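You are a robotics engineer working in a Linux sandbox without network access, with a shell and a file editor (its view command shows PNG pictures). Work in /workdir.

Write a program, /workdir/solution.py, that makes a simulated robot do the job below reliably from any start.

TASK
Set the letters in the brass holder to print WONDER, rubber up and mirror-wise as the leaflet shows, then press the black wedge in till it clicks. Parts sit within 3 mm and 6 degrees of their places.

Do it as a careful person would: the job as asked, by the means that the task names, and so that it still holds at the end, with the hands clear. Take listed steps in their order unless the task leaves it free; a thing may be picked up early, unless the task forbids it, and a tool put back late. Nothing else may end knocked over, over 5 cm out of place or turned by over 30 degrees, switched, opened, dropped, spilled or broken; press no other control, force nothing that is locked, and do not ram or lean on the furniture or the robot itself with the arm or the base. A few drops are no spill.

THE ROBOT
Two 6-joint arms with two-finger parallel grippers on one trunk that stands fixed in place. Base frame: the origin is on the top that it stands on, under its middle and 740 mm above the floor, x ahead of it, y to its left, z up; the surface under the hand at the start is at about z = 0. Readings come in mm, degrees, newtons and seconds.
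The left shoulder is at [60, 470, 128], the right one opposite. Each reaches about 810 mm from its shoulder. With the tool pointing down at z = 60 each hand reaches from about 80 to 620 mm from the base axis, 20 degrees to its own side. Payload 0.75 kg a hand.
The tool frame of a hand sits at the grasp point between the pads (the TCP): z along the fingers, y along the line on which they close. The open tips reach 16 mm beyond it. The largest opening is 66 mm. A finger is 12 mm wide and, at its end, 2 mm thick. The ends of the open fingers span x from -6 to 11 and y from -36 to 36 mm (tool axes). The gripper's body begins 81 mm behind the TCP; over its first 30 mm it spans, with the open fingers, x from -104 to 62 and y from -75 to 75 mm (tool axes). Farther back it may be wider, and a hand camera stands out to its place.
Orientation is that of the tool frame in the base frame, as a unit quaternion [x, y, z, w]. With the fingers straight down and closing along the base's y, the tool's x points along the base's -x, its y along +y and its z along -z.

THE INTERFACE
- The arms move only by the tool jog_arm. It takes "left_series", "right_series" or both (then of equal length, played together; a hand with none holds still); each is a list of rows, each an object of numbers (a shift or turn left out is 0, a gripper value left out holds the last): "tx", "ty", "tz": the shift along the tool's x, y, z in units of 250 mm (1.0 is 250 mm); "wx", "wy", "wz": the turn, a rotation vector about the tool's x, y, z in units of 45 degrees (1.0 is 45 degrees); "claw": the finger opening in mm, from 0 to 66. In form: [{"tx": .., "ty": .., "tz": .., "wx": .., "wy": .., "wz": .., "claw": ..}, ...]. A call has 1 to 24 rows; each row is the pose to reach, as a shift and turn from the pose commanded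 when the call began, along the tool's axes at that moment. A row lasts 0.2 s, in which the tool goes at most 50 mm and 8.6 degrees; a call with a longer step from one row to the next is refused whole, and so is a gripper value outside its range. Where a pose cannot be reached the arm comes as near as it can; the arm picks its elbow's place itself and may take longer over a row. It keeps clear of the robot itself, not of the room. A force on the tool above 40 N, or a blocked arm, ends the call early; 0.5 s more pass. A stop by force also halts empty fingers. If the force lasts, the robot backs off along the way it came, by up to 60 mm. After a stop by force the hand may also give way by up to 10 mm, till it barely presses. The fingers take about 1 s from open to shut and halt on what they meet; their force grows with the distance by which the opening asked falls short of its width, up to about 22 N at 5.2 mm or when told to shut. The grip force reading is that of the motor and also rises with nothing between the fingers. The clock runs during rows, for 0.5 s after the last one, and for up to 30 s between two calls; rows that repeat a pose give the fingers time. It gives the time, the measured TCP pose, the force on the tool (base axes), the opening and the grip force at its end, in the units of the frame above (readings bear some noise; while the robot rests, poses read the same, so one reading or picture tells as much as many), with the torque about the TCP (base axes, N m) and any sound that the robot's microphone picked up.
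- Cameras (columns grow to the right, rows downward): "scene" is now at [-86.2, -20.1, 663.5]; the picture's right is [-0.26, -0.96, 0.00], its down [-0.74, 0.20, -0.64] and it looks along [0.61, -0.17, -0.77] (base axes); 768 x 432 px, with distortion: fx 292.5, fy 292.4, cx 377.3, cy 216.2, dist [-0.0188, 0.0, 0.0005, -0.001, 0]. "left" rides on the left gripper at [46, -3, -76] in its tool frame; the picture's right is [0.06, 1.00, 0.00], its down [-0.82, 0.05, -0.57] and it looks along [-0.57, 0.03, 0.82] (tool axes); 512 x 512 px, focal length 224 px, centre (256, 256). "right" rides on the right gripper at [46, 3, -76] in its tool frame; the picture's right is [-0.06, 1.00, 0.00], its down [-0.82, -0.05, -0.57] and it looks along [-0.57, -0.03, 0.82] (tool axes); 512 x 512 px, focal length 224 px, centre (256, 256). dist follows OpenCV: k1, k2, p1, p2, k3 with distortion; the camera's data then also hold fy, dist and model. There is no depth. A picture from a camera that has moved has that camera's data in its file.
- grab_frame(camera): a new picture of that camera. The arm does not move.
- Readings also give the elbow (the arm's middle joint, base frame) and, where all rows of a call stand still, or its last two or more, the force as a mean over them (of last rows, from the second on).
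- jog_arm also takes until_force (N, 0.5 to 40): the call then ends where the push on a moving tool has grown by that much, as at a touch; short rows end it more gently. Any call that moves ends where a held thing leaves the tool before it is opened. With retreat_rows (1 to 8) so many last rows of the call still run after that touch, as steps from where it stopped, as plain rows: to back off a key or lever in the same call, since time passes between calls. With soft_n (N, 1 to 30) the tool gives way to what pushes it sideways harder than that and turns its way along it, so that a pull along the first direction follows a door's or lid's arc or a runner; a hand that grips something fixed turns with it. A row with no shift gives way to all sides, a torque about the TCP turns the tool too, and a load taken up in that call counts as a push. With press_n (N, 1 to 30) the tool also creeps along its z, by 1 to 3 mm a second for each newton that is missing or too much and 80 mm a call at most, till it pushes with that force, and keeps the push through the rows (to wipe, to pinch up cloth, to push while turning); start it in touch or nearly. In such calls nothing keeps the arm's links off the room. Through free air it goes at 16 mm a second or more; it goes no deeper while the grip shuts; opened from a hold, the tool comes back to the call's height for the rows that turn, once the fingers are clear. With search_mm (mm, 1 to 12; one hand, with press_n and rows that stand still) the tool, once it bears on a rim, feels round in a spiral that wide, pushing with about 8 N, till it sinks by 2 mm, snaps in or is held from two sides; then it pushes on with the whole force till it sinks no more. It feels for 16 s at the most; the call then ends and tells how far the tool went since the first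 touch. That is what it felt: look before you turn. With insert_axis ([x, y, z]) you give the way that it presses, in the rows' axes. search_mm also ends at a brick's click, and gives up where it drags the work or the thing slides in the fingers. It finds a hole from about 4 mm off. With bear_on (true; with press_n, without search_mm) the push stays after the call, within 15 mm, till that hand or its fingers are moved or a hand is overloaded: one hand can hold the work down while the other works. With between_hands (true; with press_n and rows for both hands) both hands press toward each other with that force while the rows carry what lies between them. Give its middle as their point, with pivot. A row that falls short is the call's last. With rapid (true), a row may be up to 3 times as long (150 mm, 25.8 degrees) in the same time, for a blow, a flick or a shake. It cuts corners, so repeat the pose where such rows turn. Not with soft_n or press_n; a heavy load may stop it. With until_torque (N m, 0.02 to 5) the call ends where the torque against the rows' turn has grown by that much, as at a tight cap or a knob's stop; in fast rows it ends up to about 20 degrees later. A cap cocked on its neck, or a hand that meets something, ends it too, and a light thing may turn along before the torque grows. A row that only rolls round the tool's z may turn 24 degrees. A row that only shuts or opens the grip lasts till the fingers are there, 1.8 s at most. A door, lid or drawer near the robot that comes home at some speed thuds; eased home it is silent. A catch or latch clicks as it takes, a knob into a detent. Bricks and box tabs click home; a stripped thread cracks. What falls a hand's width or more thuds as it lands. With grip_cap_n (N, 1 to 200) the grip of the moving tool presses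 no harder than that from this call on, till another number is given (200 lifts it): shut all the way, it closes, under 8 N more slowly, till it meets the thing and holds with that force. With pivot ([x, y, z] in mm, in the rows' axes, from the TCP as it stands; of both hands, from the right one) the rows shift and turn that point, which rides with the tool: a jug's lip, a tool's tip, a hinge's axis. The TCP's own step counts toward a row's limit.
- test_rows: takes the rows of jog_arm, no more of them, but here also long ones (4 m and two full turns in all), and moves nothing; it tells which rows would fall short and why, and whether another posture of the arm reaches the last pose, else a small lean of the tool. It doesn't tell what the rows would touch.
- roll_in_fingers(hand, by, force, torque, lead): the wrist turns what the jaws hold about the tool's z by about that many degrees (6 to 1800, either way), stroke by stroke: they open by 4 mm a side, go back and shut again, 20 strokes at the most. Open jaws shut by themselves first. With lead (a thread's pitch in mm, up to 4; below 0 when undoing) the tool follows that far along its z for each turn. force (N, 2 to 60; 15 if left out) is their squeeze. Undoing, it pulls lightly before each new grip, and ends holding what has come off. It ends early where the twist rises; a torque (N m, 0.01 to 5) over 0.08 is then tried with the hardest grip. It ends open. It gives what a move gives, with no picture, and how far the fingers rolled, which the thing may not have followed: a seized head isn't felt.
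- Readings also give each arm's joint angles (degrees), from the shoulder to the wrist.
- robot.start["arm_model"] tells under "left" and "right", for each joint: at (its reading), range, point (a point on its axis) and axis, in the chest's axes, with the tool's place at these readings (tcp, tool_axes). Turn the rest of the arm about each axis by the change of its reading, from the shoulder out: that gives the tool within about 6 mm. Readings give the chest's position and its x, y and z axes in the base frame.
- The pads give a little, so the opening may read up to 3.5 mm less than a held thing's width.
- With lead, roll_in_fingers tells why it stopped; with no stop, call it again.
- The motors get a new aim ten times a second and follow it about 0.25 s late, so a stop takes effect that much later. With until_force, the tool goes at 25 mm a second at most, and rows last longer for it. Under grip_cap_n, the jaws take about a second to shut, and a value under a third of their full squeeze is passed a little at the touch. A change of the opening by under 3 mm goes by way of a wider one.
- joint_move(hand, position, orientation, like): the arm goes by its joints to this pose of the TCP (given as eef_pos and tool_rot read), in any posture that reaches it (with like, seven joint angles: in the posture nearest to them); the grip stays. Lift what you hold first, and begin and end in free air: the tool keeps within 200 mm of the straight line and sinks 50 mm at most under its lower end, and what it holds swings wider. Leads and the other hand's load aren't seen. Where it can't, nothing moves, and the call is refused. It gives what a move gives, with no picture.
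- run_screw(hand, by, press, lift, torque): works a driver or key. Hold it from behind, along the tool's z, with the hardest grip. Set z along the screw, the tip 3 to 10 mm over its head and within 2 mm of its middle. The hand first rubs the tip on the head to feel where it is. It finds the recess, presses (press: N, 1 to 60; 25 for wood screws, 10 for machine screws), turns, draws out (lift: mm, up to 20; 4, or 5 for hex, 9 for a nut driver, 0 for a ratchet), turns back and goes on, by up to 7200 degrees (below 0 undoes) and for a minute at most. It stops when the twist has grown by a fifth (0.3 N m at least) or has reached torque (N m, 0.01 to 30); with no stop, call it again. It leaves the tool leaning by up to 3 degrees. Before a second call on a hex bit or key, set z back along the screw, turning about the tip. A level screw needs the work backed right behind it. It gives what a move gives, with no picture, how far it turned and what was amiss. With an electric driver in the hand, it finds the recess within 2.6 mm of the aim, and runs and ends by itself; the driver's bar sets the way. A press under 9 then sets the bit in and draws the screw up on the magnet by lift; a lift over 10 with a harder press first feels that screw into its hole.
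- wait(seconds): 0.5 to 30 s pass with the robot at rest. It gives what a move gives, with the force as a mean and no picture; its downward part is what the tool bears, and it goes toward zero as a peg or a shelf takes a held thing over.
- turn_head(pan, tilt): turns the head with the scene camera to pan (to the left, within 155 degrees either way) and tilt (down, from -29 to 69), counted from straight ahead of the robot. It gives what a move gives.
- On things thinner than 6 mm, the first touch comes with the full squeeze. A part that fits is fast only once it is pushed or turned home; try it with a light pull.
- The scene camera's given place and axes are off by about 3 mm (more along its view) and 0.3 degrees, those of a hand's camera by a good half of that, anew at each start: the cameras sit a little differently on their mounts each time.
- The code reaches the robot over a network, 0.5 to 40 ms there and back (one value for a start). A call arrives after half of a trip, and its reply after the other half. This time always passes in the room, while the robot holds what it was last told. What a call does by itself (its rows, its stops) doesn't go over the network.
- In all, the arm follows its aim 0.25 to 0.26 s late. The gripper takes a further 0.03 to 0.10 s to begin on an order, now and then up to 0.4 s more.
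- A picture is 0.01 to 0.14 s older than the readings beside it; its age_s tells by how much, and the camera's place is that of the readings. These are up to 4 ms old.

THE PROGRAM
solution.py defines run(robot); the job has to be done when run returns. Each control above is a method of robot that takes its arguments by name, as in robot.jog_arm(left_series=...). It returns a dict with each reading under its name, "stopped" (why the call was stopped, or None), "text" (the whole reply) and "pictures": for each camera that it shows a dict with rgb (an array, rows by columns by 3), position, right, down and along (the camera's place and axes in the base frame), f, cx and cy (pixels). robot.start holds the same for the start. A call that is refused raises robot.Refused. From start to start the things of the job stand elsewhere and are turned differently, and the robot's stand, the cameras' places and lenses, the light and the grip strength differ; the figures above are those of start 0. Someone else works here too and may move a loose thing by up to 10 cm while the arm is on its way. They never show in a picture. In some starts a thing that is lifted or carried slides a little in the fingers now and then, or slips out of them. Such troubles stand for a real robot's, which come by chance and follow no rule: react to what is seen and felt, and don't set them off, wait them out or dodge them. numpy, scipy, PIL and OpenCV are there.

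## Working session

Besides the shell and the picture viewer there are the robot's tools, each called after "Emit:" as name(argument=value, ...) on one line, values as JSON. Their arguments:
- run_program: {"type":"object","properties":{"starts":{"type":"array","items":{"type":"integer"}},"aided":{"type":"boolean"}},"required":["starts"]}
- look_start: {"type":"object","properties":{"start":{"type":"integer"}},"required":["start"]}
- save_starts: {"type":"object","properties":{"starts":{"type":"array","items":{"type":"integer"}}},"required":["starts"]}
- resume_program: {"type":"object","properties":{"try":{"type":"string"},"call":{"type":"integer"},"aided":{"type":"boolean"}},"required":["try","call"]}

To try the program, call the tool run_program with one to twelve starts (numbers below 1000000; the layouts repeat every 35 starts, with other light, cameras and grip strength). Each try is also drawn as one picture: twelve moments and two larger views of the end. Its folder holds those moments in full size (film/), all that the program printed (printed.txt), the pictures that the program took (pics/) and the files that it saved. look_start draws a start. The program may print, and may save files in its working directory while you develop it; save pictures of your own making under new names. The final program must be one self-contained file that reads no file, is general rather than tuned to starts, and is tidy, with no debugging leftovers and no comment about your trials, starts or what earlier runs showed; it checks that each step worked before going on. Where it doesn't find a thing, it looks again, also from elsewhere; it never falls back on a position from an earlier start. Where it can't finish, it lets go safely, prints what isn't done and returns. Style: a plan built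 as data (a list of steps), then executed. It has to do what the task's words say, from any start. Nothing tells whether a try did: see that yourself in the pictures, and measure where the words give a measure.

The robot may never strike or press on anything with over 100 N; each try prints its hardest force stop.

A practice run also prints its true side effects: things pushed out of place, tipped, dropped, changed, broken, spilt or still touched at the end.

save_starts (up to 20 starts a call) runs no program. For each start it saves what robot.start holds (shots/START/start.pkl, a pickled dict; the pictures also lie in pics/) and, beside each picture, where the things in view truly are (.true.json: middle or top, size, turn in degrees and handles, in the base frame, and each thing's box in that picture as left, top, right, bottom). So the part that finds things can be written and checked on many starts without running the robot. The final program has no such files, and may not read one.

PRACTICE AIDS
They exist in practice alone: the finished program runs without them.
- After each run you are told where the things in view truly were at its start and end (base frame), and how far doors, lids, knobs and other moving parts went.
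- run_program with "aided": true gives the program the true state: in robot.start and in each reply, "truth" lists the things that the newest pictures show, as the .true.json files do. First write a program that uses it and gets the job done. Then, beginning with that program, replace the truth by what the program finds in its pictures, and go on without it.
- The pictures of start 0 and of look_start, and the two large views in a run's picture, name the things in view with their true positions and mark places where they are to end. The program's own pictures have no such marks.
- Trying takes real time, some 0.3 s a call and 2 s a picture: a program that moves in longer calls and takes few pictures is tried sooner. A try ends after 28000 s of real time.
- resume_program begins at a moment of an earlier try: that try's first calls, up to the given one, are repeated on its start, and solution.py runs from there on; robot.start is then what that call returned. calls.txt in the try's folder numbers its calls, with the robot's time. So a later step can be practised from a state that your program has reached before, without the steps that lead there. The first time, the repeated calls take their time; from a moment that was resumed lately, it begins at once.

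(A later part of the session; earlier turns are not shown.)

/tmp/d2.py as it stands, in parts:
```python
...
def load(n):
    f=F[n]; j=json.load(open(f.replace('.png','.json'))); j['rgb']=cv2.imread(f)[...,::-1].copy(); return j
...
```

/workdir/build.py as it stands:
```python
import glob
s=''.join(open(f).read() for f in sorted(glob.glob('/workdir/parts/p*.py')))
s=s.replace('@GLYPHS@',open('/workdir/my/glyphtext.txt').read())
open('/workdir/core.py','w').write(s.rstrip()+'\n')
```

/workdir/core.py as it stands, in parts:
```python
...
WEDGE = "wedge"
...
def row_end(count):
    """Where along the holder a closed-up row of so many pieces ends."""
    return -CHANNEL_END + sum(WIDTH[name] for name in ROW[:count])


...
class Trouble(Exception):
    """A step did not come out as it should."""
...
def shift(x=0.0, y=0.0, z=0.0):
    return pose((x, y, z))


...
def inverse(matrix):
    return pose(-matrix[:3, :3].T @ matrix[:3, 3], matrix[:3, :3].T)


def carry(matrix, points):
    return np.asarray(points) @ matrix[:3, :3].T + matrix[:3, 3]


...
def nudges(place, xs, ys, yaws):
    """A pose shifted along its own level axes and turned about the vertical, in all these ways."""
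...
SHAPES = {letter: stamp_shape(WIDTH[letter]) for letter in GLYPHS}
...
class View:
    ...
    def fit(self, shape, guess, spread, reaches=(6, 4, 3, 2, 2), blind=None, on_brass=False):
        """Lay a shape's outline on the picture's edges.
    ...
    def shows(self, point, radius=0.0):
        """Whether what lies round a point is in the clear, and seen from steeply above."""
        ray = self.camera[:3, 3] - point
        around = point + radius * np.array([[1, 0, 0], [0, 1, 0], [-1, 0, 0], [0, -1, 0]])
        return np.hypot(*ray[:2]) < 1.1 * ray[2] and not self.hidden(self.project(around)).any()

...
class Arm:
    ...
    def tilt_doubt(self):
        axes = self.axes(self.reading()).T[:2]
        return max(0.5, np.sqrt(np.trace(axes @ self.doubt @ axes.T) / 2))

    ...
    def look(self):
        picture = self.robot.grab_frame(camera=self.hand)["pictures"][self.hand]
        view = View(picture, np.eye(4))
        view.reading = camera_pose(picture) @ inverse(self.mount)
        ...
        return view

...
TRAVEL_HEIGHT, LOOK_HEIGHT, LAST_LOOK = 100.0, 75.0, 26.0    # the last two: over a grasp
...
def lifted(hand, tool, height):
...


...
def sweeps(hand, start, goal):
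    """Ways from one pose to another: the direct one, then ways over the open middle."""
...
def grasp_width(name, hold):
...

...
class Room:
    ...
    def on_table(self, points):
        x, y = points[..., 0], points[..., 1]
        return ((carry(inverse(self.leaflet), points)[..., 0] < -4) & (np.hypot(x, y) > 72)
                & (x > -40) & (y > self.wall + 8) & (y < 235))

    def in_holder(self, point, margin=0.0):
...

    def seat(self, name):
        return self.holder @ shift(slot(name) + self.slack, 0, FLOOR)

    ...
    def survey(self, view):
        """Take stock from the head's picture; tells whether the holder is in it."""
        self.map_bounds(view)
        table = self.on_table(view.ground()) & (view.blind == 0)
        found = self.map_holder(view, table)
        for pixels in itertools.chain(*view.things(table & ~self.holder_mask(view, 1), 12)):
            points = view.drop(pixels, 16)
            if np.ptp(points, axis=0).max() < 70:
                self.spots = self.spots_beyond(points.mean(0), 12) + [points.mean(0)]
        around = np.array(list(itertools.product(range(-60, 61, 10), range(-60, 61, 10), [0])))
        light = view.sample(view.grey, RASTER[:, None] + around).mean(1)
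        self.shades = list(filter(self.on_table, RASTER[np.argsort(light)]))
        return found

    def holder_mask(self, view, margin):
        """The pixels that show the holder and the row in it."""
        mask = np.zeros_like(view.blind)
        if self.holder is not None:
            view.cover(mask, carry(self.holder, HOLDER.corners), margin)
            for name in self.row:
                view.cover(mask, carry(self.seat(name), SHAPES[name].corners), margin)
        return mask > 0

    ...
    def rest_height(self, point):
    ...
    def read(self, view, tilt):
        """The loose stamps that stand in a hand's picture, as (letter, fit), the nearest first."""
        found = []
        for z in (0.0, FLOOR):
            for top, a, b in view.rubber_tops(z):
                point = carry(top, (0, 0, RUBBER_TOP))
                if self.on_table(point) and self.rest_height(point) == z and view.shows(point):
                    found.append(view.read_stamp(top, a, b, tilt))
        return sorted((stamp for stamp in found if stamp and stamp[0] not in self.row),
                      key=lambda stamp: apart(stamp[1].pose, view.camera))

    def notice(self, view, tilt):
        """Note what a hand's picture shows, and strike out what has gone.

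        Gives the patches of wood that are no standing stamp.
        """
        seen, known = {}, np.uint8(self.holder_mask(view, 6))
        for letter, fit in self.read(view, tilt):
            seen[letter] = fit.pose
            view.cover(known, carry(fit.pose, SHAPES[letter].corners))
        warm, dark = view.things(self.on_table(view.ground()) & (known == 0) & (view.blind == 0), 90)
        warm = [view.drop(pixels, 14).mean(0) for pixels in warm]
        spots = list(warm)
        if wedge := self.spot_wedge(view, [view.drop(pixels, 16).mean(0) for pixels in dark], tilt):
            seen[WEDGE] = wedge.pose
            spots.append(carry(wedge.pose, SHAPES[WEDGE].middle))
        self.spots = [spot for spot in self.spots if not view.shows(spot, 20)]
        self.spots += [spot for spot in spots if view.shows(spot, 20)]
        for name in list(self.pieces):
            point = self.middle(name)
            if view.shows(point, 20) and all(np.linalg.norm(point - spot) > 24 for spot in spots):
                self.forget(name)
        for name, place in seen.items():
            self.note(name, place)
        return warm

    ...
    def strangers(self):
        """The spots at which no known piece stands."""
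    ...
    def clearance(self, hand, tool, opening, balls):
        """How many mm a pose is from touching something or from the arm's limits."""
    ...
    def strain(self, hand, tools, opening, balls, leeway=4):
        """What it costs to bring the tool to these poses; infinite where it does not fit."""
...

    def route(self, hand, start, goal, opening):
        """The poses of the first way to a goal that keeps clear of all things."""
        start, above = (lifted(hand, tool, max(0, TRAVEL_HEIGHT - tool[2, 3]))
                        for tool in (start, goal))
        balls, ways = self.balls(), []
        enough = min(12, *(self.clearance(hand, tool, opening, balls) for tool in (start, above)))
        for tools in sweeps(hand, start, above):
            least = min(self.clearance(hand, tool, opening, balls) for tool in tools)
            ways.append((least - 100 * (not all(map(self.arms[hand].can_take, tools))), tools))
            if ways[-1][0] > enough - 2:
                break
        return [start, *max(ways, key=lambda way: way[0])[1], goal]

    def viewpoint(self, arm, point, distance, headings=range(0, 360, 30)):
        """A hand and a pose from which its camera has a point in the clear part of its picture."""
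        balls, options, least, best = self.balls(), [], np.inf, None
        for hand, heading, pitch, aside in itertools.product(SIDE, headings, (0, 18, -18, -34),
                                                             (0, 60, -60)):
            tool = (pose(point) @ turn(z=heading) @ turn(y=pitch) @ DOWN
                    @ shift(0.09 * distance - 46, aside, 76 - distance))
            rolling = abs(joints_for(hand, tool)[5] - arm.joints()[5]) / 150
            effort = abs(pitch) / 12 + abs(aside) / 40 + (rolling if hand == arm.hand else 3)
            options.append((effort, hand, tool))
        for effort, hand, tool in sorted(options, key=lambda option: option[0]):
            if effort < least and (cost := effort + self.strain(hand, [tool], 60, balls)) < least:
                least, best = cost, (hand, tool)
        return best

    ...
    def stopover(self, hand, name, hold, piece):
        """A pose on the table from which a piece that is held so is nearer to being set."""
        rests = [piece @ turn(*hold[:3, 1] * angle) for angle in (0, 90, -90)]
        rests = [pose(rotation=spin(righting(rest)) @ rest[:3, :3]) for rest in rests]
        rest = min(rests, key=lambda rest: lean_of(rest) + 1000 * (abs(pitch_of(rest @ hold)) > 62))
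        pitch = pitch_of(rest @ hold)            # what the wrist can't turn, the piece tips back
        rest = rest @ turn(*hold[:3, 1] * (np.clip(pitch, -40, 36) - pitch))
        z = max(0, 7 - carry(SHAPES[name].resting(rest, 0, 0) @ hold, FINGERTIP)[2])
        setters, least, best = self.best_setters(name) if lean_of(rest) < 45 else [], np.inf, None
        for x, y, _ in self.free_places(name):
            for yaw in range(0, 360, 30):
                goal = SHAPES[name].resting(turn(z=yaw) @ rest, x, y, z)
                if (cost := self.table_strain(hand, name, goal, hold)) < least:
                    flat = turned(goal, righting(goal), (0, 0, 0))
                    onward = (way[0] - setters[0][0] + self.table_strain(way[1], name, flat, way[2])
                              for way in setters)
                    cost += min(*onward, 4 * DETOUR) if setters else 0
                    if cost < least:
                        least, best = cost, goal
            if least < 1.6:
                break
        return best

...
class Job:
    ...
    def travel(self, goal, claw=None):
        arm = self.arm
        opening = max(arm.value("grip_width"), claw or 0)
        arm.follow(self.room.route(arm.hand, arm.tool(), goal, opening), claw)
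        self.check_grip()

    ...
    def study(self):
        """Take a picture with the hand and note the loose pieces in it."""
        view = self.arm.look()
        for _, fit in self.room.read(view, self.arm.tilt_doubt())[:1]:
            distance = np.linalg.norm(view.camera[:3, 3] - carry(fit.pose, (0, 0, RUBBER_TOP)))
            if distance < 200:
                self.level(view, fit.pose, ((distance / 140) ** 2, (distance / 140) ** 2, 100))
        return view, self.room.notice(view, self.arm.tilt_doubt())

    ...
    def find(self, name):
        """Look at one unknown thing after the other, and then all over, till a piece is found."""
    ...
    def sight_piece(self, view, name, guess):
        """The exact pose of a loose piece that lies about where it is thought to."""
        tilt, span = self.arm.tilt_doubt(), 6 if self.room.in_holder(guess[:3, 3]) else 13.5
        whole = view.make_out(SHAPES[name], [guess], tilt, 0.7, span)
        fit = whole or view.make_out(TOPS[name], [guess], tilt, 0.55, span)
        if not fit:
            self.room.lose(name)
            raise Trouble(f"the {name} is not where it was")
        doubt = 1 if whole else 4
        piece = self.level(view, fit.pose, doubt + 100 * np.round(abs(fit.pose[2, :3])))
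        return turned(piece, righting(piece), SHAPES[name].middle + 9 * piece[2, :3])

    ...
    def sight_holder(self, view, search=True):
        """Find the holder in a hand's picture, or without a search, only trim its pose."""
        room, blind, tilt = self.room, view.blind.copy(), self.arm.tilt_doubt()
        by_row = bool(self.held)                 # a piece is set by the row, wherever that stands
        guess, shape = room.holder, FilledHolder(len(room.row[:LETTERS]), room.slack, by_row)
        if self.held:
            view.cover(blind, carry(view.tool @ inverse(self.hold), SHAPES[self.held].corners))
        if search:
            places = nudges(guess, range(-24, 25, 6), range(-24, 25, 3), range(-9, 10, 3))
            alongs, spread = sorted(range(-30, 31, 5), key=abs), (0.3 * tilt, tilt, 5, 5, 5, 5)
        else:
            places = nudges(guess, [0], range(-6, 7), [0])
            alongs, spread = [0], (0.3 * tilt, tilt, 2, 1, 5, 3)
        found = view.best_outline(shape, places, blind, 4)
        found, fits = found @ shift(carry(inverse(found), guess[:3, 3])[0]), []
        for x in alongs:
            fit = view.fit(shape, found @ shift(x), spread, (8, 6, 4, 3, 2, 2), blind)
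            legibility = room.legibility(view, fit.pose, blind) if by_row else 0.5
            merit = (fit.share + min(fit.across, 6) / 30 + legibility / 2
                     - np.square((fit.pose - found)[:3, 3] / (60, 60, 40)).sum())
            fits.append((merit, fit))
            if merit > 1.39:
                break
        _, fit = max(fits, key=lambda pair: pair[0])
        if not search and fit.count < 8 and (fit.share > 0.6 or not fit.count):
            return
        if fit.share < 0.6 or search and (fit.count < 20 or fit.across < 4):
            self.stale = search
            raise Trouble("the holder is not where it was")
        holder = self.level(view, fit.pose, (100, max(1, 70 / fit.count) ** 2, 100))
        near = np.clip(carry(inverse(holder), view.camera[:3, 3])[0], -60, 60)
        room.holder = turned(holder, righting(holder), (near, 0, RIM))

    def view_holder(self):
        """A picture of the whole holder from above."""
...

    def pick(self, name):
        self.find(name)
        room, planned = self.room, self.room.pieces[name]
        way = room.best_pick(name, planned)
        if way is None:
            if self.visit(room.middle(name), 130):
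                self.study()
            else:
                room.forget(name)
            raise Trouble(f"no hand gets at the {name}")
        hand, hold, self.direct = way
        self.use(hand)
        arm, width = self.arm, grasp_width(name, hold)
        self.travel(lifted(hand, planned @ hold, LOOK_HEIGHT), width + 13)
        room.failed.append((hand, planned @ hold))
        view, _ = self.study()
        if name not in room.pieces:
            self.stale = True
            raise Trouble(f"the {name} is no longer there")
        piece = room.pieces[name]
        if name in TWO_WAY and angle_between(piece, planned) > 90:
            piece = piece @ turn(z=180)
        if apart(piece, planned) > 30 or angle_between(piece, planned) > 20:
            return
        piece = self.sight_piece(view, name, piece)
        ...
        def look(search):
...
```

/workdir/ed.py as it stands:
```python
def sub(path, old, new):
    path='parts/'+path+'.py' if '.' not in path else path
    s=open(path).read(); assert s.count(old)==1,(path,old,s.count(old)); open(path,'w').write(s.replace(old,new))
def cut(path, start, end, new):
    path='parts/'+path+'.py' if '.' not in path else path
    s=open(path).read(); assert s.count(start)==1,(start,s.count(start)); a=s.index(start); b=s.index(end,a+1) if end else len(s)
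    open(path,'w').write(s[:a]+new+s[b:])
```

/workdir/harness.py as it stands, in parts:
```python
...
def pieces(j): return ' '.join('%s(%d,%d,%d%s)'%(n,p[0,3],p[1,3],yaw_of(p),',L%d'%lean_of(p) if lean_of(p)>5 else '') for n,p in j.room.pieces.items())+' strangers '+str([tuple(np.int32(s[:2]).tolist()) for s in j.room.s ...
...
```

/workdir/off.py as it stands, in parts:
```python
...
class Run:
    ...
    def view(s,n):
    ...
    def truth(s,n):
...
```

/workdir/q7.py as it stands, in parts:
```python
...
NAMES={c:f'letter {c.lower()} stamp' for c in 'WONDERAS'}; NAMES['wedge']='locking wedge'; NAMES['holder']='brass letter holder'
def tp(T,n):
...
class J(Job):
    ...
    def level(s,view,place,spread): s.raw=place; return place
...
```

```bash
cd /workdir && cat plan1.py; grep -n -v "  fit" runs/026_start45/res.txt | grep -B8 -A12 "do not get" | cut -c1-250; grep -n -v "  fit\|push" runs/026_start66/res.txt | sed -n '/pick wedge/,$p' | cut -c1-200 | head -60
```

```text
import sys,pickle,time; from core import *; from tab import truth
np.set_printoptions(suppress=True,precision=1,linewidth=200)
NAMES={c:f'letter {c.lower()} stamp' for c in 'WONDERAS'}; NAMES['wedge']='locking wedge'
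class A:
    def can_take(s,t,m=0): return True
def room_for(s):
    T=truth(s); st=pickle.load(open(f'shots/{s}/start.pkl','rb')); room=Room({h:A() for h in SIDE})
    p=st['pictures']['scene']; room.map_bounds(View(p,camera_pose(p)))
    h=T['brass letter holder']; room.holder=upright(*h['centre'][:2],h['yaw'])
    for n,k in NAMES.items():
        if k in T: room.pieces[n]=upright(*T[k]['centre'][:2],T[k]['yaw'])
    return room
if __name__=='__main__':
  for s in map(int,sys.argv[1:]):
    room=room_for(s); out=[]; t=time.time()
    for name in ROW:
        if name not in room.pieces: out.append(name+'?'); room.row.append(name); continue
        txt=name[0]
        for k in range(5):
            piece=room.pieces[name]; way=room.best_pick(name,piece)
            if way is None: txt+=' NOPICK'; break
            hand,hold,direct=way; txt+=' %s%.0f'%(hand[0],pitch_of(hold)); hold=gripped(name,hold,0); del room.pieces[name]
            if direct:
                st=room.setting(hand,name,hold,8); txt+='(%.1f,%.0f)'%(st.cost,st.end-slot(name)); room.slack=st.end-slot(name); break
            goal=room.stopover(hand,name,hold,piece)
            if goal is None: txt+=' NOROOM'; break
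            room.note(name,goal); room.stopovers.append(name); txt+='>'
        else: txt+=' LOOP'
        room.pieces.pop(name,None); room.row.append(name); out.append(txt)
    print(s,'|'.join(out),'%.0fs'%(time.time()-t),flush=True)
88:152   210     push piece [-1.5  0.4 12.2] [  0.2  -0.4 179.8] F [ 2.4 -4.3  3. ] w 20.8
89:157   217  sight_holder -> [ 199.6 -298.9   -2.8] [  0.    0.  -58.2] 
90:157   217  check_row -> slack 0.0 TRUE O dxyz [ 0.7  0.2 11. ] yaw 0 tilt 0
91:157   217  pick W
92:159   222   study -> wedge(256,-119,55) S(284,-415,87) A(221,-17,-93) W(341,78,173) strangers [] off [-0.1 -0.1 -0.1  0.6 -0.6 -1.7]
93:159   222   sight_piece -> [340.9  77.4  -2.1] [  0.   -0.  174.7] true [338.  80.   0.] [  0.   0. 175.]
94:162   226   sight_piece -> [339.6  77.7  -2.5] [  0.   -0.  174.7] true [338.  80.   0.] [  0.   0. 175.]
95:166   231     settle left 6.9 of 1.3 after 4
96:166   231   !! pick the fingers do not get round the W
97:166   231  recover 
98:167   233  pick W
99:173   247   study -> wedge(256,-119,55) S(284,-415,87) A(221,-17,-93) W(334,71,177) strangers [] off [ 0.   0.5  0.5  1.2  0.5 -0. ]
100:173   247   sight_piece -> [334.7  71.7  -1.1] [ -0.   -0.  177.3] true [338.  80.   0.] [  0.   0. 175.]
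101:175   250   sight_piece -> [333.7  72.9  -1.7] [ -0.   -0.  177.3] true [338.  80.   0.] [  0.   0. 175.]
102:180   256  pick -> W left w 25.7 direct 0 hold [ 0.3  3.1 31.8] pitch 1
103:180   256  put_down W
104:184   264     push piece [-201.5  244.3    5. ] [ -0.6  -0.5 116. ] F [ 3.2  0.  -0.4] w 25.7
105:185   266     push piece [-200.9  244.3    2.4] [ -0.3  -0.3 115.8] F [-7.   1.5  1.7] w 25.7
106:186   267     push piece [-200.2  244.3    2.4] [ -0.6  -0.4 115.8] F [ 3.3 -0.5  6.6] w 25.7
107:189   272  put_down -> wedge(256,-119,55) S(284,-415,87) A(221,-17,-93) W(320,-30,57) strangers []
108:189   272  pick W
120:186   267  pick wedge
121:190   274   survey -> A(163,-15,-92) S(232,-409,88) strangers [] H [  76.7 -231.1   -0.1] [  -0.     0.  -128.2]
122:192   276   survey -> A(163,-15,-92) S(232,-409,88) strangers [] H [  76.7 -231.1   -0.1] [  -0.     0.  -128.2]
123:194   280   study -> A(163,-15,-92) S(232,-409,88) strangers [] off [-0.1  0.6  0.6 -3.2  0.4 -1.4]
124:213   288   study -> A(163,-15,-92) S(232,-409,88) strangers [] off [-0.1  0.6  0.6 -3.2  0.4 -1.4]
125:219   292   study -> A(163,-15,-92) S(232,-409,88) strangers [] off [-0.1  0.6  0.6 -3.2  0.4 -1.4]
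126:225   296   study -> A(163,-15,-92) S(239,-404,88) strangers [] off [-0.1  0.6  0.6 -3.2  0.4 -1.4]
127:229   298   study -> A(163,-15,-92) S(239,-404,88) strangers [] off [-0.1  0.6  0.6 -3.2  0.4 -1.4]
128:231   302   study -> A(163,-15,-92) S(239,-404,88) strangers [] off [-0.1  0.6  0.6 -3.2  0.4 -1.4]
129:233   304   study -> A(163,-15,-92) S(239,-404,88) strangers [] off [-0.1  0.6  0.6 -3.2  0.4 -1.4]
130:235   306   study -> A(163,-15,-92) S(239,-404,88) strangers [] off [-0.1  0.6  0.6 -3.2  0.4 -1.4]
131:237   308   study -> A(163,-15,-92) S(239,-404,88) strangers [] off [-0.1  0.6  0.6 -3.2  0.4 -1.4]
132:239   313   study -> S(239,-404,88) A(164,-18,-91) strangers [] off [-0.1  0.6  0.6 -3.2  0.4 -1.4]
133:242   319   study -> A(164,-18,-91) S(235,-407,89) strangers [] off [-0.1  0.6  0.6 -3.2  0.4 -1.4]
134:244   323   study -> A(164,-18,-91) S(235,-407,89) strangers [] off [-0.1  0.6  0.6 -3.2  0.4 -1.4]
135:246   326   study -> A(163,-17,-90) S(235,-407,89) strangers [] off [-0.1  0.6  0.6 -3.3  0.4 -1.4]
136:248   329   study -> A(163,-17,-90) S(235,-407,89) strangers [] off [-0.1  0.6  0.6 -3.3  0.4 -1.4]
137:250   331   study -> A(163,-17,-90) S(235,-407,89) strangers [] off [-0.1  0.6  0.6 -3.3  0.4 -1.4]
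138:252   334   study -> A(163,-17,-90) S(235,-407,89) strangers [] off [-0.1  0.6  0.6 -3.3  0.4 -1.4]
139:254   337   study -> A(163,-17,-90) S(235,-407,89) strangers [] off [-0.1  0.6  0.6 -3.3  0.4 -1.4]
140:256   340   study -> S(235,-407,89) A(162,-18,-91) strangers [] off [-0.1  0.6  0.6 -3.3  0.4 -1.4]
141:258   342   study -> S(235,-407,89) A(162,-18,-91) strangers [] off [-0.1  0.6  0.6 -3.3  0.4 -1.4]
142:260   345   study -> S(235,-407,89) A(163,-21,-90) strangers [] off [-0.1  0.6  0.6 -3.3  0.4 -1.4]
143:262   346   study -> S(235,-407,89) A(164,-21,-91) strangers [] off [-0.1  0.6  0.6 -3.3  0.4 -1.4]
144:262   346   !! pick the wedge is nowhere to be seen
145:262   346  recover 
146:266   355  survey -> S(235,-407,89) A(164,-21,-91) strangers [] H [  76.7 -231.1   -0.1] [  -0.     0.  -128.2]
147:266   355  pick wedge
148:268   356   survey -> S(235,-407,89) A(164,-21,-91) strangers [] H [  76.7 -231.1   -0.1] [  -0.     0.  -128.2]
149:270   357   survey -> S(235,-407,89) A(164,-21,-91) strangers [] H [  76.7 -231.1   -0.1] [  -0.     0.  -128.2]
150:272   362   study -> S(235,-407,89) A(164,-21,-91) wedge(57,-351,113) strangers [] off [-0.1  0.6  0.6 -3.3  0.4 -1.4]
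151:342   366   study -> S(235,-407,89) A(164,-21,-91) wedge(53,-347,113) strangers [] off [-0.1  0.6  0.6 -3.3  0.4 -1.4]
152:342   366   sight_piece -> [  53.8 -347.8   -0. ] [  0.    0.  113.8] true [  70. -354.    0.] [  0.   0. 115.]
153:347   368   sight_piece -> [  56.1 -354.6   -3.4] [  0.    0.  114.1] true [  70. -354.    0.] [  0.   0. 115.]
154:352   375  pick -> wedge right w 23.4 direct 0 hold [ 9.3 -2.2 29.9] pitch 34
155:352   375  put_down wedge
160:363   392  put_down -> S(235,-407,89) A(164,-21,-91) wedge(290,-90,143) strangers []
161:363   392  pick wedge
162:365   395   study -> S(235,-407,89) A(164,-21,-91) wedge(292,-84,141) strangers [] off [-0.1  0.6  0.6 -3.3  0.4 -1.4]
163:365   395   sight_piece -> [292.2 -83.8   0.2] [  0.   -0.  141.1] true [296. -88.   0.] [  0.   0. 143.]
164:367   398   sight_piece -> [294.7 -85.5   4.1] [  0.    0.  142.1] true [296. -88.   0.] [  0.   0. 143.]
165:371   403  pick -> wedge right w 21.1 direct 1 hold [ 2.7  0.1 34.6] pitch -24
166:371   403  insert wedge cost 0.0 slack 0 entry 0
167:375   407   sight_holder -> piece [ 9.9 -2.1 58.5] [-0.2 -0.4 -0.5] TRUE wedge dxyz [10.3 -1.8 60. ] yaw -1 tilt 0
168:378   410   sight_holder -> piece [-0.9  4.1 33.1] [ 5.   0.1 -0.3] TRUE wedge dxyz [-1.1  3.3 32. ] yaw 0 tilt 5
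172:386   421   HEARD snap [1.0, -0.2, 15.3] [-0.1, 0.0, 0.5]
174:392   429  sight_holder -> [  77.1 -231.7    0.1] [  -0.     0.  -128.1] 
175:392   429  check_row -> slack 0.0 TRUE wedge dxyz [ 0.5 -0.5 11. ] yaw 0 tilt 0
```

```bash
cd /workdir && python3 - <<'E'
from ed import *
# routes
cut('p4','    def route(self, hand, start, goal, opening):','    def viewpoint(','''    def ways(self, hand, goal, opening):
        """The ways to a goal that touch nothing, as (how much roomier they could be, poses)."""
        start, above = (lifted(hand, tool, max(0, TRAVEL_HEIGHT - tool[2, 3]))
                        for tool in (self.arms[hand].tool(), goal))
        balls = self.balls()
        enough = min(12, *(self.clearance(hand, tool, opening, balls) for tool in (start, above)))
        for tools in sweeps(hand, start, above):
            least = min(self.clearance(hand, tool, opening, balls) for tool in tools)
            if least > min(enough, 0) - 12:
                yield enough - least, [start, *tools, goal]

    def route(self, hand, goal, opening):
        """The poses of the first way to a goal that is roomy, or else of the roomiest."""
        ways = []
        for lack, tools in self.ways(hand, goal, opening):
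            ways.append((lack + 100 * (not all(map(self.arms[hand].can_take, tools[1:-1]))), tools))
            if ways[-1][0] < 2:
                break
        if not ways:
            raise Trouble(f"the {hand} arm has no clear way")
        return min(ways, key=lambda way: way[0])[1]

''')
sub('p4','''            if effort < least and (cost := effort + self.strain(hand, [tool], 60, balls)) < least:
                least, best = cost, (hand, tool)
''','''            cost = effort + (self.strain(hand, [tool], 60, balls) if effort < least else 0)
            if cost < least and any(self.ways(hand, tool, 60)):
                least, best = cost, (hand, tool)
''')
sub('p4','''                    if cost < least:
                        least, best = cost, (hand, hold, direct)
''','''                    above = lifted(hand, piece @ hold, LOOK_HEIGHT)
                    if cost < least and any(self.ways(hand, above, grasp_width(name, hold) + 13)):
                        least, best = cost, (hand, hold, direct)
''')
sub('p5','self.room.route(arm.hand, arm.tool(), goal, opening)','self.room.route(arm.hand, goal, opening)')
sub('p5','''        self.travel(lifted(hand, planned @ hold, LOOK_HEIGHT), width + 13)
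        room.failed.append((hand, planned @ hold))
''','''        room.failed.append((hand, planned @ hold))
        self.travel(lifted(hand, planned @ hold, LOOK_HEIGHT), width + 13)
''')
sub('p4','''        x, y = points[..., 0], points[..., 1]
        return ((carry(inverse(self.leaflet), points)[..., 0] < -4) & (np.hypot(x, y) > 72)
                & (x > -40) & (y > self.wall + 8) & (y < 235))
''','''        """Whether points lie in the part of the table that belongs to this job."""
        x, y = points[..., 0], points[..., 1]
        behind_arm = (x < 150) & (y < -510)
        return ((carry(inverse(self.leaflet), points)[..., 0] < -4) & (np.hypot(x, y) > 72)
                & (x > -40) & (y > self.wall + 8) & (y < 235) & ~behind_arm)
''')
# phantoms beside the holder
sub('p4','''    def holder_mask(self, view, margin):
        """The pixels that show the holder and the row in it."""
        mask = np.zeros_like(view.blind)
        if self.holder is not None:
''','''    def holder_mask(self, view):
        """The pixels that may show the holder and the row in it."""
        mask = np.zeros_like(view.blind)
        if self.holder is not None:
            margin = int(10 * view.focal[0] / np.linalg.norm((view.camera - self.holder)[:3, 3]))
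''')
sub('p4','self.holder_mask(view, 1)','self.holder_mask(view)')
sub('p4','self.holder_mask(view, 6)','self.holder_mask(view)')
sub('p4','''    def seat(self, name):''','''    def in_row(self, point):
        return (bool(self.row) and self.in_holder(point)
                and carry(inverse(self.holder), point)[0] < row_end(len(self.row)) + self.slack)

    def seat(self, name):''')
sub('p4','''                if self.on_table(point) and self.rest_height(point) == z and view.shows(point):
''','''                if (self.on_table(point) and self.rest_height(point) == z and view.shows(point)
                        and not self.in_row(point)):
''')
sub('p5','''        view = self.arm.look()
        self.sight_holder(view)
        return view
''','''        view = self.arm.look()
        self.sight_holder(view)
        self.room.notice(view, self.arm.tilt_doubt())
        return view
''')
sub('p5','''    def pick(self, name):
        self.find(name)
        room, planned = self.room, self.room.pieces[name]
''','''    def pick(self, name):
        """Take a piece up; where it lies otherwise than planned for, only note how."""
        room = self.room
        if any(room.in_holder(spot, 40) for spot in room.strangers()):
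            self.view_holder()
        self.find(name)
        planned = room.pieces[name]
''')
# tilt
sub('p5','''        doubt = 1 if whole else 4
''','''        doubt = 1 if whole and name != WEDGE else 4
''')
sub('p5','''        if search:
            places = nudges(guess, range(-24, 25, 6), range(-24, 25, 3), range(-9, 10, 3))
            alongs, spread = sorted(range(-30, 31, 5), key=abs), (0.3 * tilt, tilt, 5, 5, 5, 5)
        else:
            places = nudges(guess, [0], range(-6, 7), [0])
            alongs, spread = [0], (0.3 * tilt, tilt, 2, 1, 5, 3)
''','''        shows_roll = search and len(room.row) > 1
        roll = max(tilt, 1.5) if shows_roll else 0.3 * tilt
        if search:
            places = nudges(guess, range(-24, 25, 6), range(-24, 25, 3), range(-9, 10, 3))
            alongs, spread = sorted(range(-30, 31, 5), key=abs), (roll, tilt, 5, 5, 5, 5)
        else:
            places = nudges(guess, [0], range(-6, 7), [0])
            alongs, spread = [0], (roll, tilt, 2, 1, 5, 3)
''')
sub('p5','''        holder = self.level(view, fit.pose, (100, max(1, 70 / fit.count) ** 2, 100))
''','''        doubt = max(1, 70 / fit.count) ** 2
        holder = self.level(view, fit.pose, (1.5 * doubt if shows_roll else 100, doubt, 100))
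''')
E
python3 build.py && timeout 550 python3 q7.py 26.48 26.45 26.46 26.47 26.49 26.50 26.51
```

```text
026_start48 11 () None ok moved [-8.6 -4.1 -1.9] vs old result [-5.2  1.   0.1] ERR [0. 0. 0.]
026_start48 222 (True,) wedge ok moved [11.1  0.9  4. ] vs old result [11.1  0.9  4. ] ERR [ 0.6  0.3 -0.5]
026_start48 229 (True,) wedge ok moved [10.9  0.6  4.3] vs old result [10.9  0.6  4.3] ERR [ 1.2  0.6 -2. ]
026_start48 236 (True,) wedge ok moved [11.   1.4  4.2] vs old result [28.3  0.1 -1.2] ERR [ 2.3  0.3 -4.6]
026_start48 243 (True,) wedge ok moved [30.   1.4 -1.5] vs old result [55.6 -0.1 -0.6] ERR [ 2.4  1.  -4.8]
026_start48 249 (True,) wedge ok moved [-11.1   2.6  -0.6] vs old result [-60.2  -5.8   1.8] ERR [70.4  1.2 -4.7]
026_start48 256 (True,) wedge ok moved [ 4.9 -4.2  3.2] vs old result [ 0.2 -0.4 -0. ] ERR [ 3.9  1.9 -5.8]
026_start48 259 (False,) wedge FAIL moved [0. 0. 0.] vs old result [0. 0. 0.] ERR [0. 0. 0.]
026_start48 262 (True,) wedge ok moved [ 1.2 -0.6 -0.8] vs old result [ 1.2 -0.6 -0.8] ERR [ 3.1  1.5 -6.6]
026_start48 269 (True,) wedge ok moved [ 1.1 -0.2 -1. ] vs old result [ 0.2 -0.3  0.2] ERR [ 3.6  1.1 -6.7]
026_start48 272 (False,) wedge FAIL moved [-0. -0.  0.] vs old result [-0. -0.  0.] ERR [0. 0. 0.]
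026_start48 275 (True,) wedge ok moved [ 0.1 -0.9  0.5] vs old result [ 0.1 -0.3  0. ] ERR [ 3.5  0.9 -6.4]
026_start48 278 (False,) wedge FAIL moved [ 0. -0.  0.] vs old result [ 0. -0.  0.] ERR [0. 0. 0.]
026_start48 281 (True,) wedge ok moved [0.  0.  0.6] vs old result [ 0.2 -0.3 -0.1] ERR [ 4.2  1.  -6.9]
026_start48 284 (False,) wedge FAIL moved [0. 0. 0.] vs old result [0. 0. 0.] ERR [0. 0. 0.]
026_start46 8 () None ok moved [ 7.4 13.2  0.7] vs old result [ 4.7 -1.5 -0.9] ERR [0. 0. 0.]
026_start49 8 () None ok moved [-5.6  7.9 -0.1] vs old result [-6.6 -3.3  2.1] ERR [0. 0. 0.]
026_start51 11 () None ok moved [-0.9  6.  -0.8] vs old result [-6.2 -3.6  2.1] ERR [0. 0. 0.]
026_start51 23 (True,) R ok moved [-6.2 -3.4  3.2] vs old result [0.1 0.2 0. ] ERR [-3.1 -0.8 -4.2]
026_start51 26 (False,) R ok moved [-0.2 -0.8  1. ] vs old result [0.3 0.9 0.3] ERR [-2.7 -0.4 -3.9]
106 [ 0.6  0.1 -2.4] [6.9 0.7 1.5]
```

```bash
cd /workdir && grep -h "sight_holder -> piece.*TRUE wedge" runs/02[56]_start*/res.txt | python3 -c "
import sys,re,numpy as np
np.set_printoptions(suppress=True,precision=1,linewidth=200)
E=[]
for l in sys.stdin:
    a=re.findall(r'\[(.*?)\]',l); E.append(np.array(a[0].split(),float)-np.array(a[2].split(),float))
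E=np.array(E); print(E[:,0]); print(E[:,1]); print(E[:,2])
"; grep -c "SLID.*on_brass" runs/02[56]_start*/res.txt | tr '\n' ' '; for f in runs/02[56]_start*/res.txt; do sed -n '/insert wedge/,$p' $f | grep "SLID.*on_brass" | sed "s|^|$f |"; done
```

```text
[ 0.9 -0.4  0.5 -0.6  0.2  0.4 -1.8 -2.2 -0.3  0.3 -0.4 -0.1 -0.4 -0.2  0.2  0.4  0.2  1.9 -0.4 -0.4 -0.9 -2.1  1.1  0.1  0.6 -0.9  0.8  0.5  0.  -0.4  0.4  1.3  1.4  0.5 30.3 57.1  2.6  1.9  2.2
  2.5  0.9  1.2  0.3  0.7 -0.3 -0.2  0.9 -1.2 -0.4  0.2  0.5  0.9]
[-0.1  0.9 -1.9 -0.3  0.   1.5 -1.4  0.2 -2.3 -0.4 -2.   0.  -0.1  1.2  0.2  1.8 -0.5  0.6 -0.8  0.3 -0.5  1.3 -1.7  0.3 -0.1  1.4  0.   1.5  1.   1.9 -0.3  1.5 -2.3 -0.6 -2.9 -2.4 -2.3 -3.3 -2.1
 -1.9 -0.6  1.3 -0.3  0.8 -0.6  1.3  1.1  2.8 -0.3  0.8 -0.3  1.2]
[-0.4  0.2  0.6  1.2  0.3  1.8 -0.3  1.2 -0.7  0.8 -0.5  0.9 -0.4  0.1 -1.2  0.1  2.2  3.2  2.2  3.4 -3.9  1.7  0.6  1.2  0.5  0.2  0.6  1.3 -0.1  1.   0.8  1.4  0.9  2.1 -4.7 -4.5 -4.8 -4.5 -4.9
 -5.5 -0.8  0.3  1.4  2.4 -0.7  0.8  1.6  0.9 -1.5  1.1 -0.1  0.1]
runs/025_start18/res.txt:1 runs/025_start32/res.txt:3 runs/025_start35/res.txt:0 runs/025_start36/res.txt:3 runs/025_start37/res.txt:1 runs/025_start38/res.txt:1 runs/025_start39/res.txt:2 runs/025_start40/res.txt:0 runs/025_start41/res.txt:0 runs/025_start42/res.txt:0 runs/025_start43/res.txt:4 runs/025_start44/res.txt:1 runs/026_start18/res.txt:3 runs/026_start44/res.txt:1 runs/026_start45/res.txt:0 runs/026_start46/res.txt:1 runs/026_start47/res.txt:1 runs/026_start48/res.txt:3 runs/026_start49/res.txt:0 runs/026_start50/res.txt:0 runs/026_start51/res.txt:0 runs/026_start53/res.txt:3 runs/026_start66/res.txt:0 runs/026_start79/res.txt:0 runs/025_start32/res.txt 185   256     SLID [-0.  -0.  -3.2] [-0. -0.  0.] {'on_brass': True}
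runs/025_start37/res.txt 184   273     SLID [-0.   0.  -1.8] [ 0.  0. -0.] {'on_brass': True}
runs/025_start44/res.txt 335   281     SLID [-0.  -0.  -2.7] [-0.  0.  0.] {'on_brass': True}
runs/026_start48/res.txt 229   342     SLID [-0.  -0.  -2.7] [-0.  0.  0.] {'on_brass': True}
runs/026_start48/res.txt 236   356     SLID [-0.  -0.  -4.5] [-0.  0.  0.] {'on_brass': True}
runs/026_start53/res.txt 878   412     SLID [-0.   0.  -2.2] [ 0. -0. -0.] {'on_brass': True}
```

```bash
cd /workdir && cat > q15.py <<'E'
from off import *
import glob
from q7 import tp,NAMES
for d in sorted(glob.glob('runs/02[456]_start*')):
  if not os.path.exists(d+'/rec.pkl') if (os:=__import__('os')) else 0: continue
  rec=pickle.load(open(d+'/rec.pkl','rb')); r=None; first=None
  for i,(n,name,a,k,st) in enumerate(rec[:-2]):
    if name=='sight_hold' and st['held']==WEDGE and not k: first=rec[i+1][4]['hold']
    if name=='sight_hold' and st['held']==WEDGE and k and rec[i+1][1]=='sight_holder':
        r=r or Run(d[5:]); v=r.view(n); v.camera=st['camera']; v.tool=st['tool']; T=r.truth(n); hold=first
        H=rec[i+2][4]['holder']
        if tp(T,'holder') is None or tp(T,WEDGE) is None: continue
        true=carry(inverse(tp(T,'holder')),T[NAMES[WEDGE]]['centre'])
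        err=lambda p: carry(inverse(H)@p,(0,0,14))-true
        g=v.tool@inverse(hold); s='%s %d keep %s'%(d[5:],n,err(g))
        f0=v.fit(SHAPES[WEDGE],g,[0.01]*6,(2,)); s+=' %.2f'%f0.share
        for spread in ([0.01]*5+[1.5],[0.5,2,0.5,1.5,0.5,1.5]):
            fits=[(v.fit(SHAPES[WEDGE],g@shift(z=-z),spread,(2,2)),z) for z in (0,2.5,5,7.5)]
            f,z=max(fits,key=lambda f:f[0].share-f[1]/50*(spread[0]>0.1)); s+=' | %.2f n%d %s'%(f.share,f.count,err(f.pose))
        print(s,flush=True)
E
timeout 580 python3 q15.py
```

```text
024_start14 183 keep [ 1.1 -0.6  0.3] 1.00 | 1.00 n16 [ 1.1 -0.6  0.3] | 1.00 n16 [ 1.1 -0.6  0.3]
024_start14 186 keep [ 0.9 -0.2  0.3] 0.69 | 0.75 n12 [ 0.9 -0.2  0.4] | 1.00 n16 [ 1.3 -0.2 -0. ]
024_start29 399 keep [1.5 1.  0.9] 0.80 | 0.79 n11 [ 1.5  1.  -0.3] | 0.80 n12 [1.4 1.  0.9]
024_start29 404 keep [ 0.9 -0.1  1.6] 0.13 | 0.57 n8 [ 0.9  0.2 -1.7] | 0.53 n8 [ 0.5 -0.   0.7]
024_start30 222 keep [ 0.1 -0.   2.9] 0.06 | 1.00 n15 [ 0.1 -0.   0.4] | 1.00 n15 [-0.4 -0.   2.4]
024_start30 225 keep [ 1.4 -0.4  2.6] 0.44 | 1.00 n15 [ 1.4 -0.2  0.4] | 1.00 n15 [ 1.  -0.4  2. ]
024_start31 376 keep [-0.2 -1.  -0.1] 1.00 | 1.00 n22 [-0.2 -1.  -0.1] | 1.00 n22 [-0.2 -1.  -0.1]
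024_start31 379 keep [ 0.1 -0.7  0.5] 0.65 | 0.64 n14 [ 0.1 -0.7  0.5] | 0.64 n14 [-0.2 -0.7  0.6]
024_start33 410 keep [0.8 0.3 1.6] 1.00 | 1.00 n15 [0.8 0.3 1.7] | 1.00 n15 [0.8 0.3 1.6]
024_start33 413 keep [ 0.6 -0.   0.7] 0.53 | 0.53 n8 [ 0.6 -0.   0.7] | 0.53 n8 [ 0.5 -0.   0.8]
024_start34 257 keep [0.4 0.9 0.6] 1.00 | 1.00 n15 [0.4 0.9 0.5] | 1.00 n15 [0.4 0.9 0.6]
024_start34 260 keep [0.1 0.6 0.4] 1.00 | 1.00 n15 [0.1 0.6 0.4] | 1.00 n15 [0.  0.6 0.5]
025_start18 2254 keep [ 0.6 -0.4 -0.3] 1.00 | 1.00 n16 [ 0.6 -0.4 -0.3] | 1.00 n16 [ 0.6 -0.4 -0.4]
025_start18 2257 keep [-1.1 -0.4 -0.7] 0.56 | 0.56 n9 [-1.1 -0.5 -0.7] | 0.56 n9 [-1.  -0.4 -0.8]
025_start32 185 keep [ 0.9 -1.1  3.8] 0.24 | 1.00 n15 [ 0.9 -1.1  0.6] | 1.00 n15 [ 0.4 -1.1  3. ]
025_start32 188 keep [ 0.4 -1.   3.5] 0.06 | 0.94 n15 [ 0.4 -0.7  0.1] | 1.00 n15 [-0.4 -1.   2.9]
025_start35 351 keep [ 0.2 -0.  -0. ] 0.76 | 0.76 n13 [ 0.2 -0.   0.3] | 0.75 n12 [ 0.2 -0.   0.3]
025_start35 354 keep [0.7 0.2 0.5] 0.18 | 0.24 n4 [0.7 0.1 0.6] | 0.24 n4 [0.6 0.1 0.5]
025_start36 261 keep [-0.6 -0.7 -0. ] 1.00 | 1.00 n15 [-0.6 -0.7 -0.2] | 1.00 n15 [-0.7 -0.7 -0.1]
025_start36 264 keep [-1.1 -0.5  0.3] 0.47 | 0.47 n7 [-1.1 -0.5  0.2] | 0.47 n7 [-1.2 -0.5  0.3]
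025_start37 184 keep [ 0.4 -1.7  1.3] 0.53 | 1.00 n16 [ 0.4 -1.7 -0.5] | 1.00 n15 [ 0.1 -1.7  1. ]
025_start37 188 keep [ 1.4 -1.2  1.7] 0.00 | 0.50 n8 [ 1.4 -1.1  0.1] | 1.00 n15 [ 0.5 -1.2  2. ]
025_start38 186 keep [ 0.3 -1.4 -0.9] 1.00 | 1.00 n16 [ 0.3 -1.4 -0.9] | 1.00 n15 [ 0.2 -1.4 -0.8]
025_start38 190 keep [ 0.8 -0.6 -0.6] 0.75 | 0.73 n11 [ 0.8 -0.6 -0.4] | 0.88 n14 [ 0.5 -0.6 -0.1]
025_start39 194 keep [-0.5 -0.1  0.1] 0.53 | 0.65 n11 [-0.5 -0.  -0.5] | 0.65 n11 [-0.3 -0.1  0.3]
025_start39 197 keep [-0.1  0.2 -0. ] 0.18 | 0.24 n4 [-0.1  0.2  0.2] | 0.24 n4 [-0.2  0.2  0.1]
025_start40 348 keep [ 0.9  0.2 -1.7] 1.00 | 1.00 n16 [ 0.9  0.2 -1.5] | 1.00 n16 [ 0.9  0.2 -1.6]
025_start40 353 keep [ 1.2  0.  -1.1] 0.56 | 0.56 n9 [ 1.2 -0.  -0.8] | 0.56 n9 [ 1.2 -0.  -1. ]
025_start41 298 keep [ 0.1 -0.6  2.1] 1.00 | 1.00 n15 [ 0.1 -0.6  2.1] | 1.00 n15 [ 0.1 -0.6  2.1]
025_start41 301 keep [ 1.9 -0.5  1.5] 0.80 | 0.93 n14 [ 1.9 -0.6  2. ] | 1.00 n15 [ 2.3 -0.5  1.3]
025_start42 251 keep [-0.4 -0.7  1.8] 1.00 | 1.00 n17 [-0.4 -0.7  1.8] | 1.00 n17 [-0.4 -0.7  1.8]
025_start42 254 keep [-0.  -1.2  2.2] 1.00 | 1.00 n17 [-0.  -1.2  2.5] | 1.00 n17 [-0.1 -1.2  2.4]
025_start43 275 keep [ 0.5 -0.4 -3.6] 1.00 | 1.00 n16 [ 0.5 -0.4 -3.6] | 1.00 n16 [ 0.5 -0.4 -3.6]
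025_start43 280 keep [-1.5  0.1  1.7] 0.62 | 0.62 n10 [-1.5  0.1  1.7] | 0.62 n10 [-1.4  0.1  1.6]
025_start44 335 keep [ 0.8 -1.1  2.9] 0.00 | 1.00 n15 [ 0.8 -1.1  0.2] | 1.00 n15 [ 0.1 -1.1  2.4]
025_start44 339 keep [ 0.1 -0.7  2.7] 0.00 | 0.67 n10 [ 0.1 -0.5  0.1] | 0.93 n14 [-0.9 -0.7  2.6]
026_start18 513 keep [ 0.4 -0.4  0.3] 1.00 | 1.00 n16 [ 0.4 -0.4  0.3] | 1.00 n16 [ 0.4 -0.4  0.3]
026_start18 516 keep [-1.6 -0.4 -0.6] 0.56 | 0.56 n9 [-1.6 -0.4 -0.6] | 0.56 n9 [-1.5 -0.4 -0.6]
026_start44 356 keep [ 0.3  0.6 -0.6] 1.00 | 1.00 n17 [ 0.3  0.6 -0.6] | 1.00 n17 [ 0.3  0.6 -0.6]
026_start44 359 keep [0.2 0.8 0.2] 1.00 | 1.00 n17 [0.2 0.8 0.4] | 1.00 n17 [ 0.5  0.8 -0. ]
026_start45 226 keep [ 0.7  0.6 -0.3] 1.00 | 1.00 n15 [ 0.7  0.6 -0.3] | 1.00 n16 [ 0.6  0.6 -0.2]
026_start45 229 keep [0.2 0.7 0. ] 0.50 | 0.50 n8 [0.2 0.6 0.2] | 0.50 n8 [0.3 0.7 0.1]
026_start46 222 keep [-0.4 -0.2  0.2] 0.75 | 0.75 n12 [-0.4 -0.2  0.9] | 0.75 n12 [-0.3 -0.2  0.7]
026_start46 225 keep [ 0.5  0.7 -0.6] 0.81 | 0.81 n13 [0.5 0.6 0.2] | 0.81 n13 [ 0.6  0.6 -0. ]
026_start47 235 keep [ 0.9 -0.3  0.7] 0.65 | 0.76 n13 [ 0.9 -0.3  0.9] | 0.76 n13 [ 0.9 -0.3  0.9]
026_start47 238 keep [-0.1 -0.1  0.7] 0.47 | 0.47 n8 [-0.1 -0.1  0.9] | 0.47 n8 [-0.2 -0.1  0.7]
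026_start48 222 keep [13.3  5.9  2.4] 1.00 | 1.00 n17 [13.3  5.9  2.4] | 1.00 n17 [13.3  5.9  2.4]
026_start48 229 keep [13.7  6.2  3.8] 0.06 | 1.00 n16 [13.7  6.2  1.1] | 1.00 n18 [13.1  6.3  3.5]
026_start48 236 keep [31.6 -3.3  0.3] 0.00 | 0.60 n9 [31.6 -3.3 -6.8] | 1.00 n18 [30.5 -3.  -2.5]
026_start48 243 keep [58.3 -3.1  1.5] 0.00 | 0.53 n8 [58.3 -3.  -5.4] | 0.61 n11 [57.2 -3.  -1.3]
026_start48 249 keep [9.7 2.5 4. ] 0.29 | 0.41 n7 [9.7 2.5 4.9] | 0.41 n7 [10.   2.5  4.1]
026_start48 256 keep [ 3.7 -2.8  1.2] 0.00 | 0.67 n10 [ 3.7 -2.8 -5.8] | 1.00 n18 [ 2.6 -2.6 -1.6]
026_start48 259 keep [ 3.5 -0.5  1.7] 0.00 | 0.47 n7 [ 3.6  0.1 -5. ] | 0.65 n11 [ 2.7  0.3 -2.6]
026_start48 262 keep [ 3.7 -2.9  0. ] 0.00 | 0.67 n10 [ 3.8 -2.8 -6.9] | 1.00 n18 [ 2.6 -2.8 -2.8]
026_start48 269 keep [ 3.3 -3.8  1.1] 0.00 | 0.67 n10 [ 3.3 -3.8 -5.8] | 1.00 n18 [ 2.2 -3.6 -1.7]
026_start48 272 keep [ 2.7 -0.6  3.1] 0.00 | 0.47 n7 [ 2.7  0.  -3.6] | 0.76 n13 [ 1.7  0.1 -1.2]
026_start48 275 keep [ 3.3 -3.1  1. ] 0.00 | 0.60 n9 [ 3.3 -3.1 -5.9] | 1.00 n18 [ 2.2 -3.  -1.7]
026_start48 278 keep [3.3 0.2 2.3] 0.00 | 0.47 n7 [ 3.4  0.8 -4.4] | 0.82 n14 [ 2.4  0.9 -2. ]
026_start48 281 keep [ 3.7 -2.9  0.5] 0.00 | 0.67 n10 [ 3.8 -2.8 -6.4] | 1.00 n18 [ 2.6 -2.8 -2.3]
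026_start48 284 keep [ 2.7 -0.3  1.8] 0.00 | 0.47 n7 [ 2.7  0.3 -4.9] | 0.59 n10 [ 1.8  0.4 -2.5]
026_start49 183 keep [ 1.  -0.4 -0.7] 1.00 | 1.00 n15 [ 1.  -0.4 -0.8] | 1.00 n15 [ 1.  -0.4 -0.7]
026_start49 186 keep [ 1.   0.1 -0.5] 1.00 | 1.00 n15 [ 1.   0.  -0.4] | 1.00 n15 [ 1.   0.1 -0.4]
026_start50 296 keep [ 0.3 -0.9  1. ] 1.00 | 1.00 n16 [ 0.3 -1.   1.2] | 1.00 n16 [ 0.4 -0.9  1. ]
026_start50 299 keep [ 0.9 -0.9  0.6] 0.81 | 0.87 n13 [ 0.9 -0.9  1. ] | 1.00 n16 [ 1.3 -0.9  0.3]
026_start51 519 keep [ 0.3 -0.3 -0.8] 1.00 | 1.00 n16 [ 0.3 -0.3 -0.7] | 1.00 n16 [ 0.3 -0.3 -0.8]
026_start51 522 keep [-0.2  0.  -0.6] 0.62 | 0.62 n10 [-0.2 -0.  -0.3] | 0.62 n10 [-0.1  0.  -0.6]
026_start53 875 keep [0.8 1.  0.7] 1.00 | 1.00 n17 [0.8 1.  0.7] | 1.00 n17 [0.8 1.  0.6]
026_start53 878 keep [-1.4  0.7  2.3] 0.00 | 0.56 n9 [-1.4  0.9  0.1] | 0.56 n9 [-1.9  0.7  1.9]
026_start66 375 keep [ 0.3  0.2 -1.1] 1.00 | 1.00 n23 [ 0.3  0.2 -1.2] | 1.00 n23 [ 0.3  0.2 -1.2]
026_start66 378 keep [ 1.2 -0.1  0.3] 0.70 | 0.70 n16 [ 1.2 -0.1  0.1] | 0.70 n16 [ 0.9 -0.1  0.4]
026_start79 1141 keep [ 0.5 -0.6 -0. ] 1.00 | 1.00 n16 [ 0.5 -0.6 -0.1] | 1.00 n16 [ 0.5 -0.6 -0.1]
026_start79 1145 keep [ 0.6 -0.3 -1. ] 1.00 | 1.00 n16 [ 0.6 -0.3 -0.9] | 1.00 n16 [ 0.7 -0.3 -1.1]
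```

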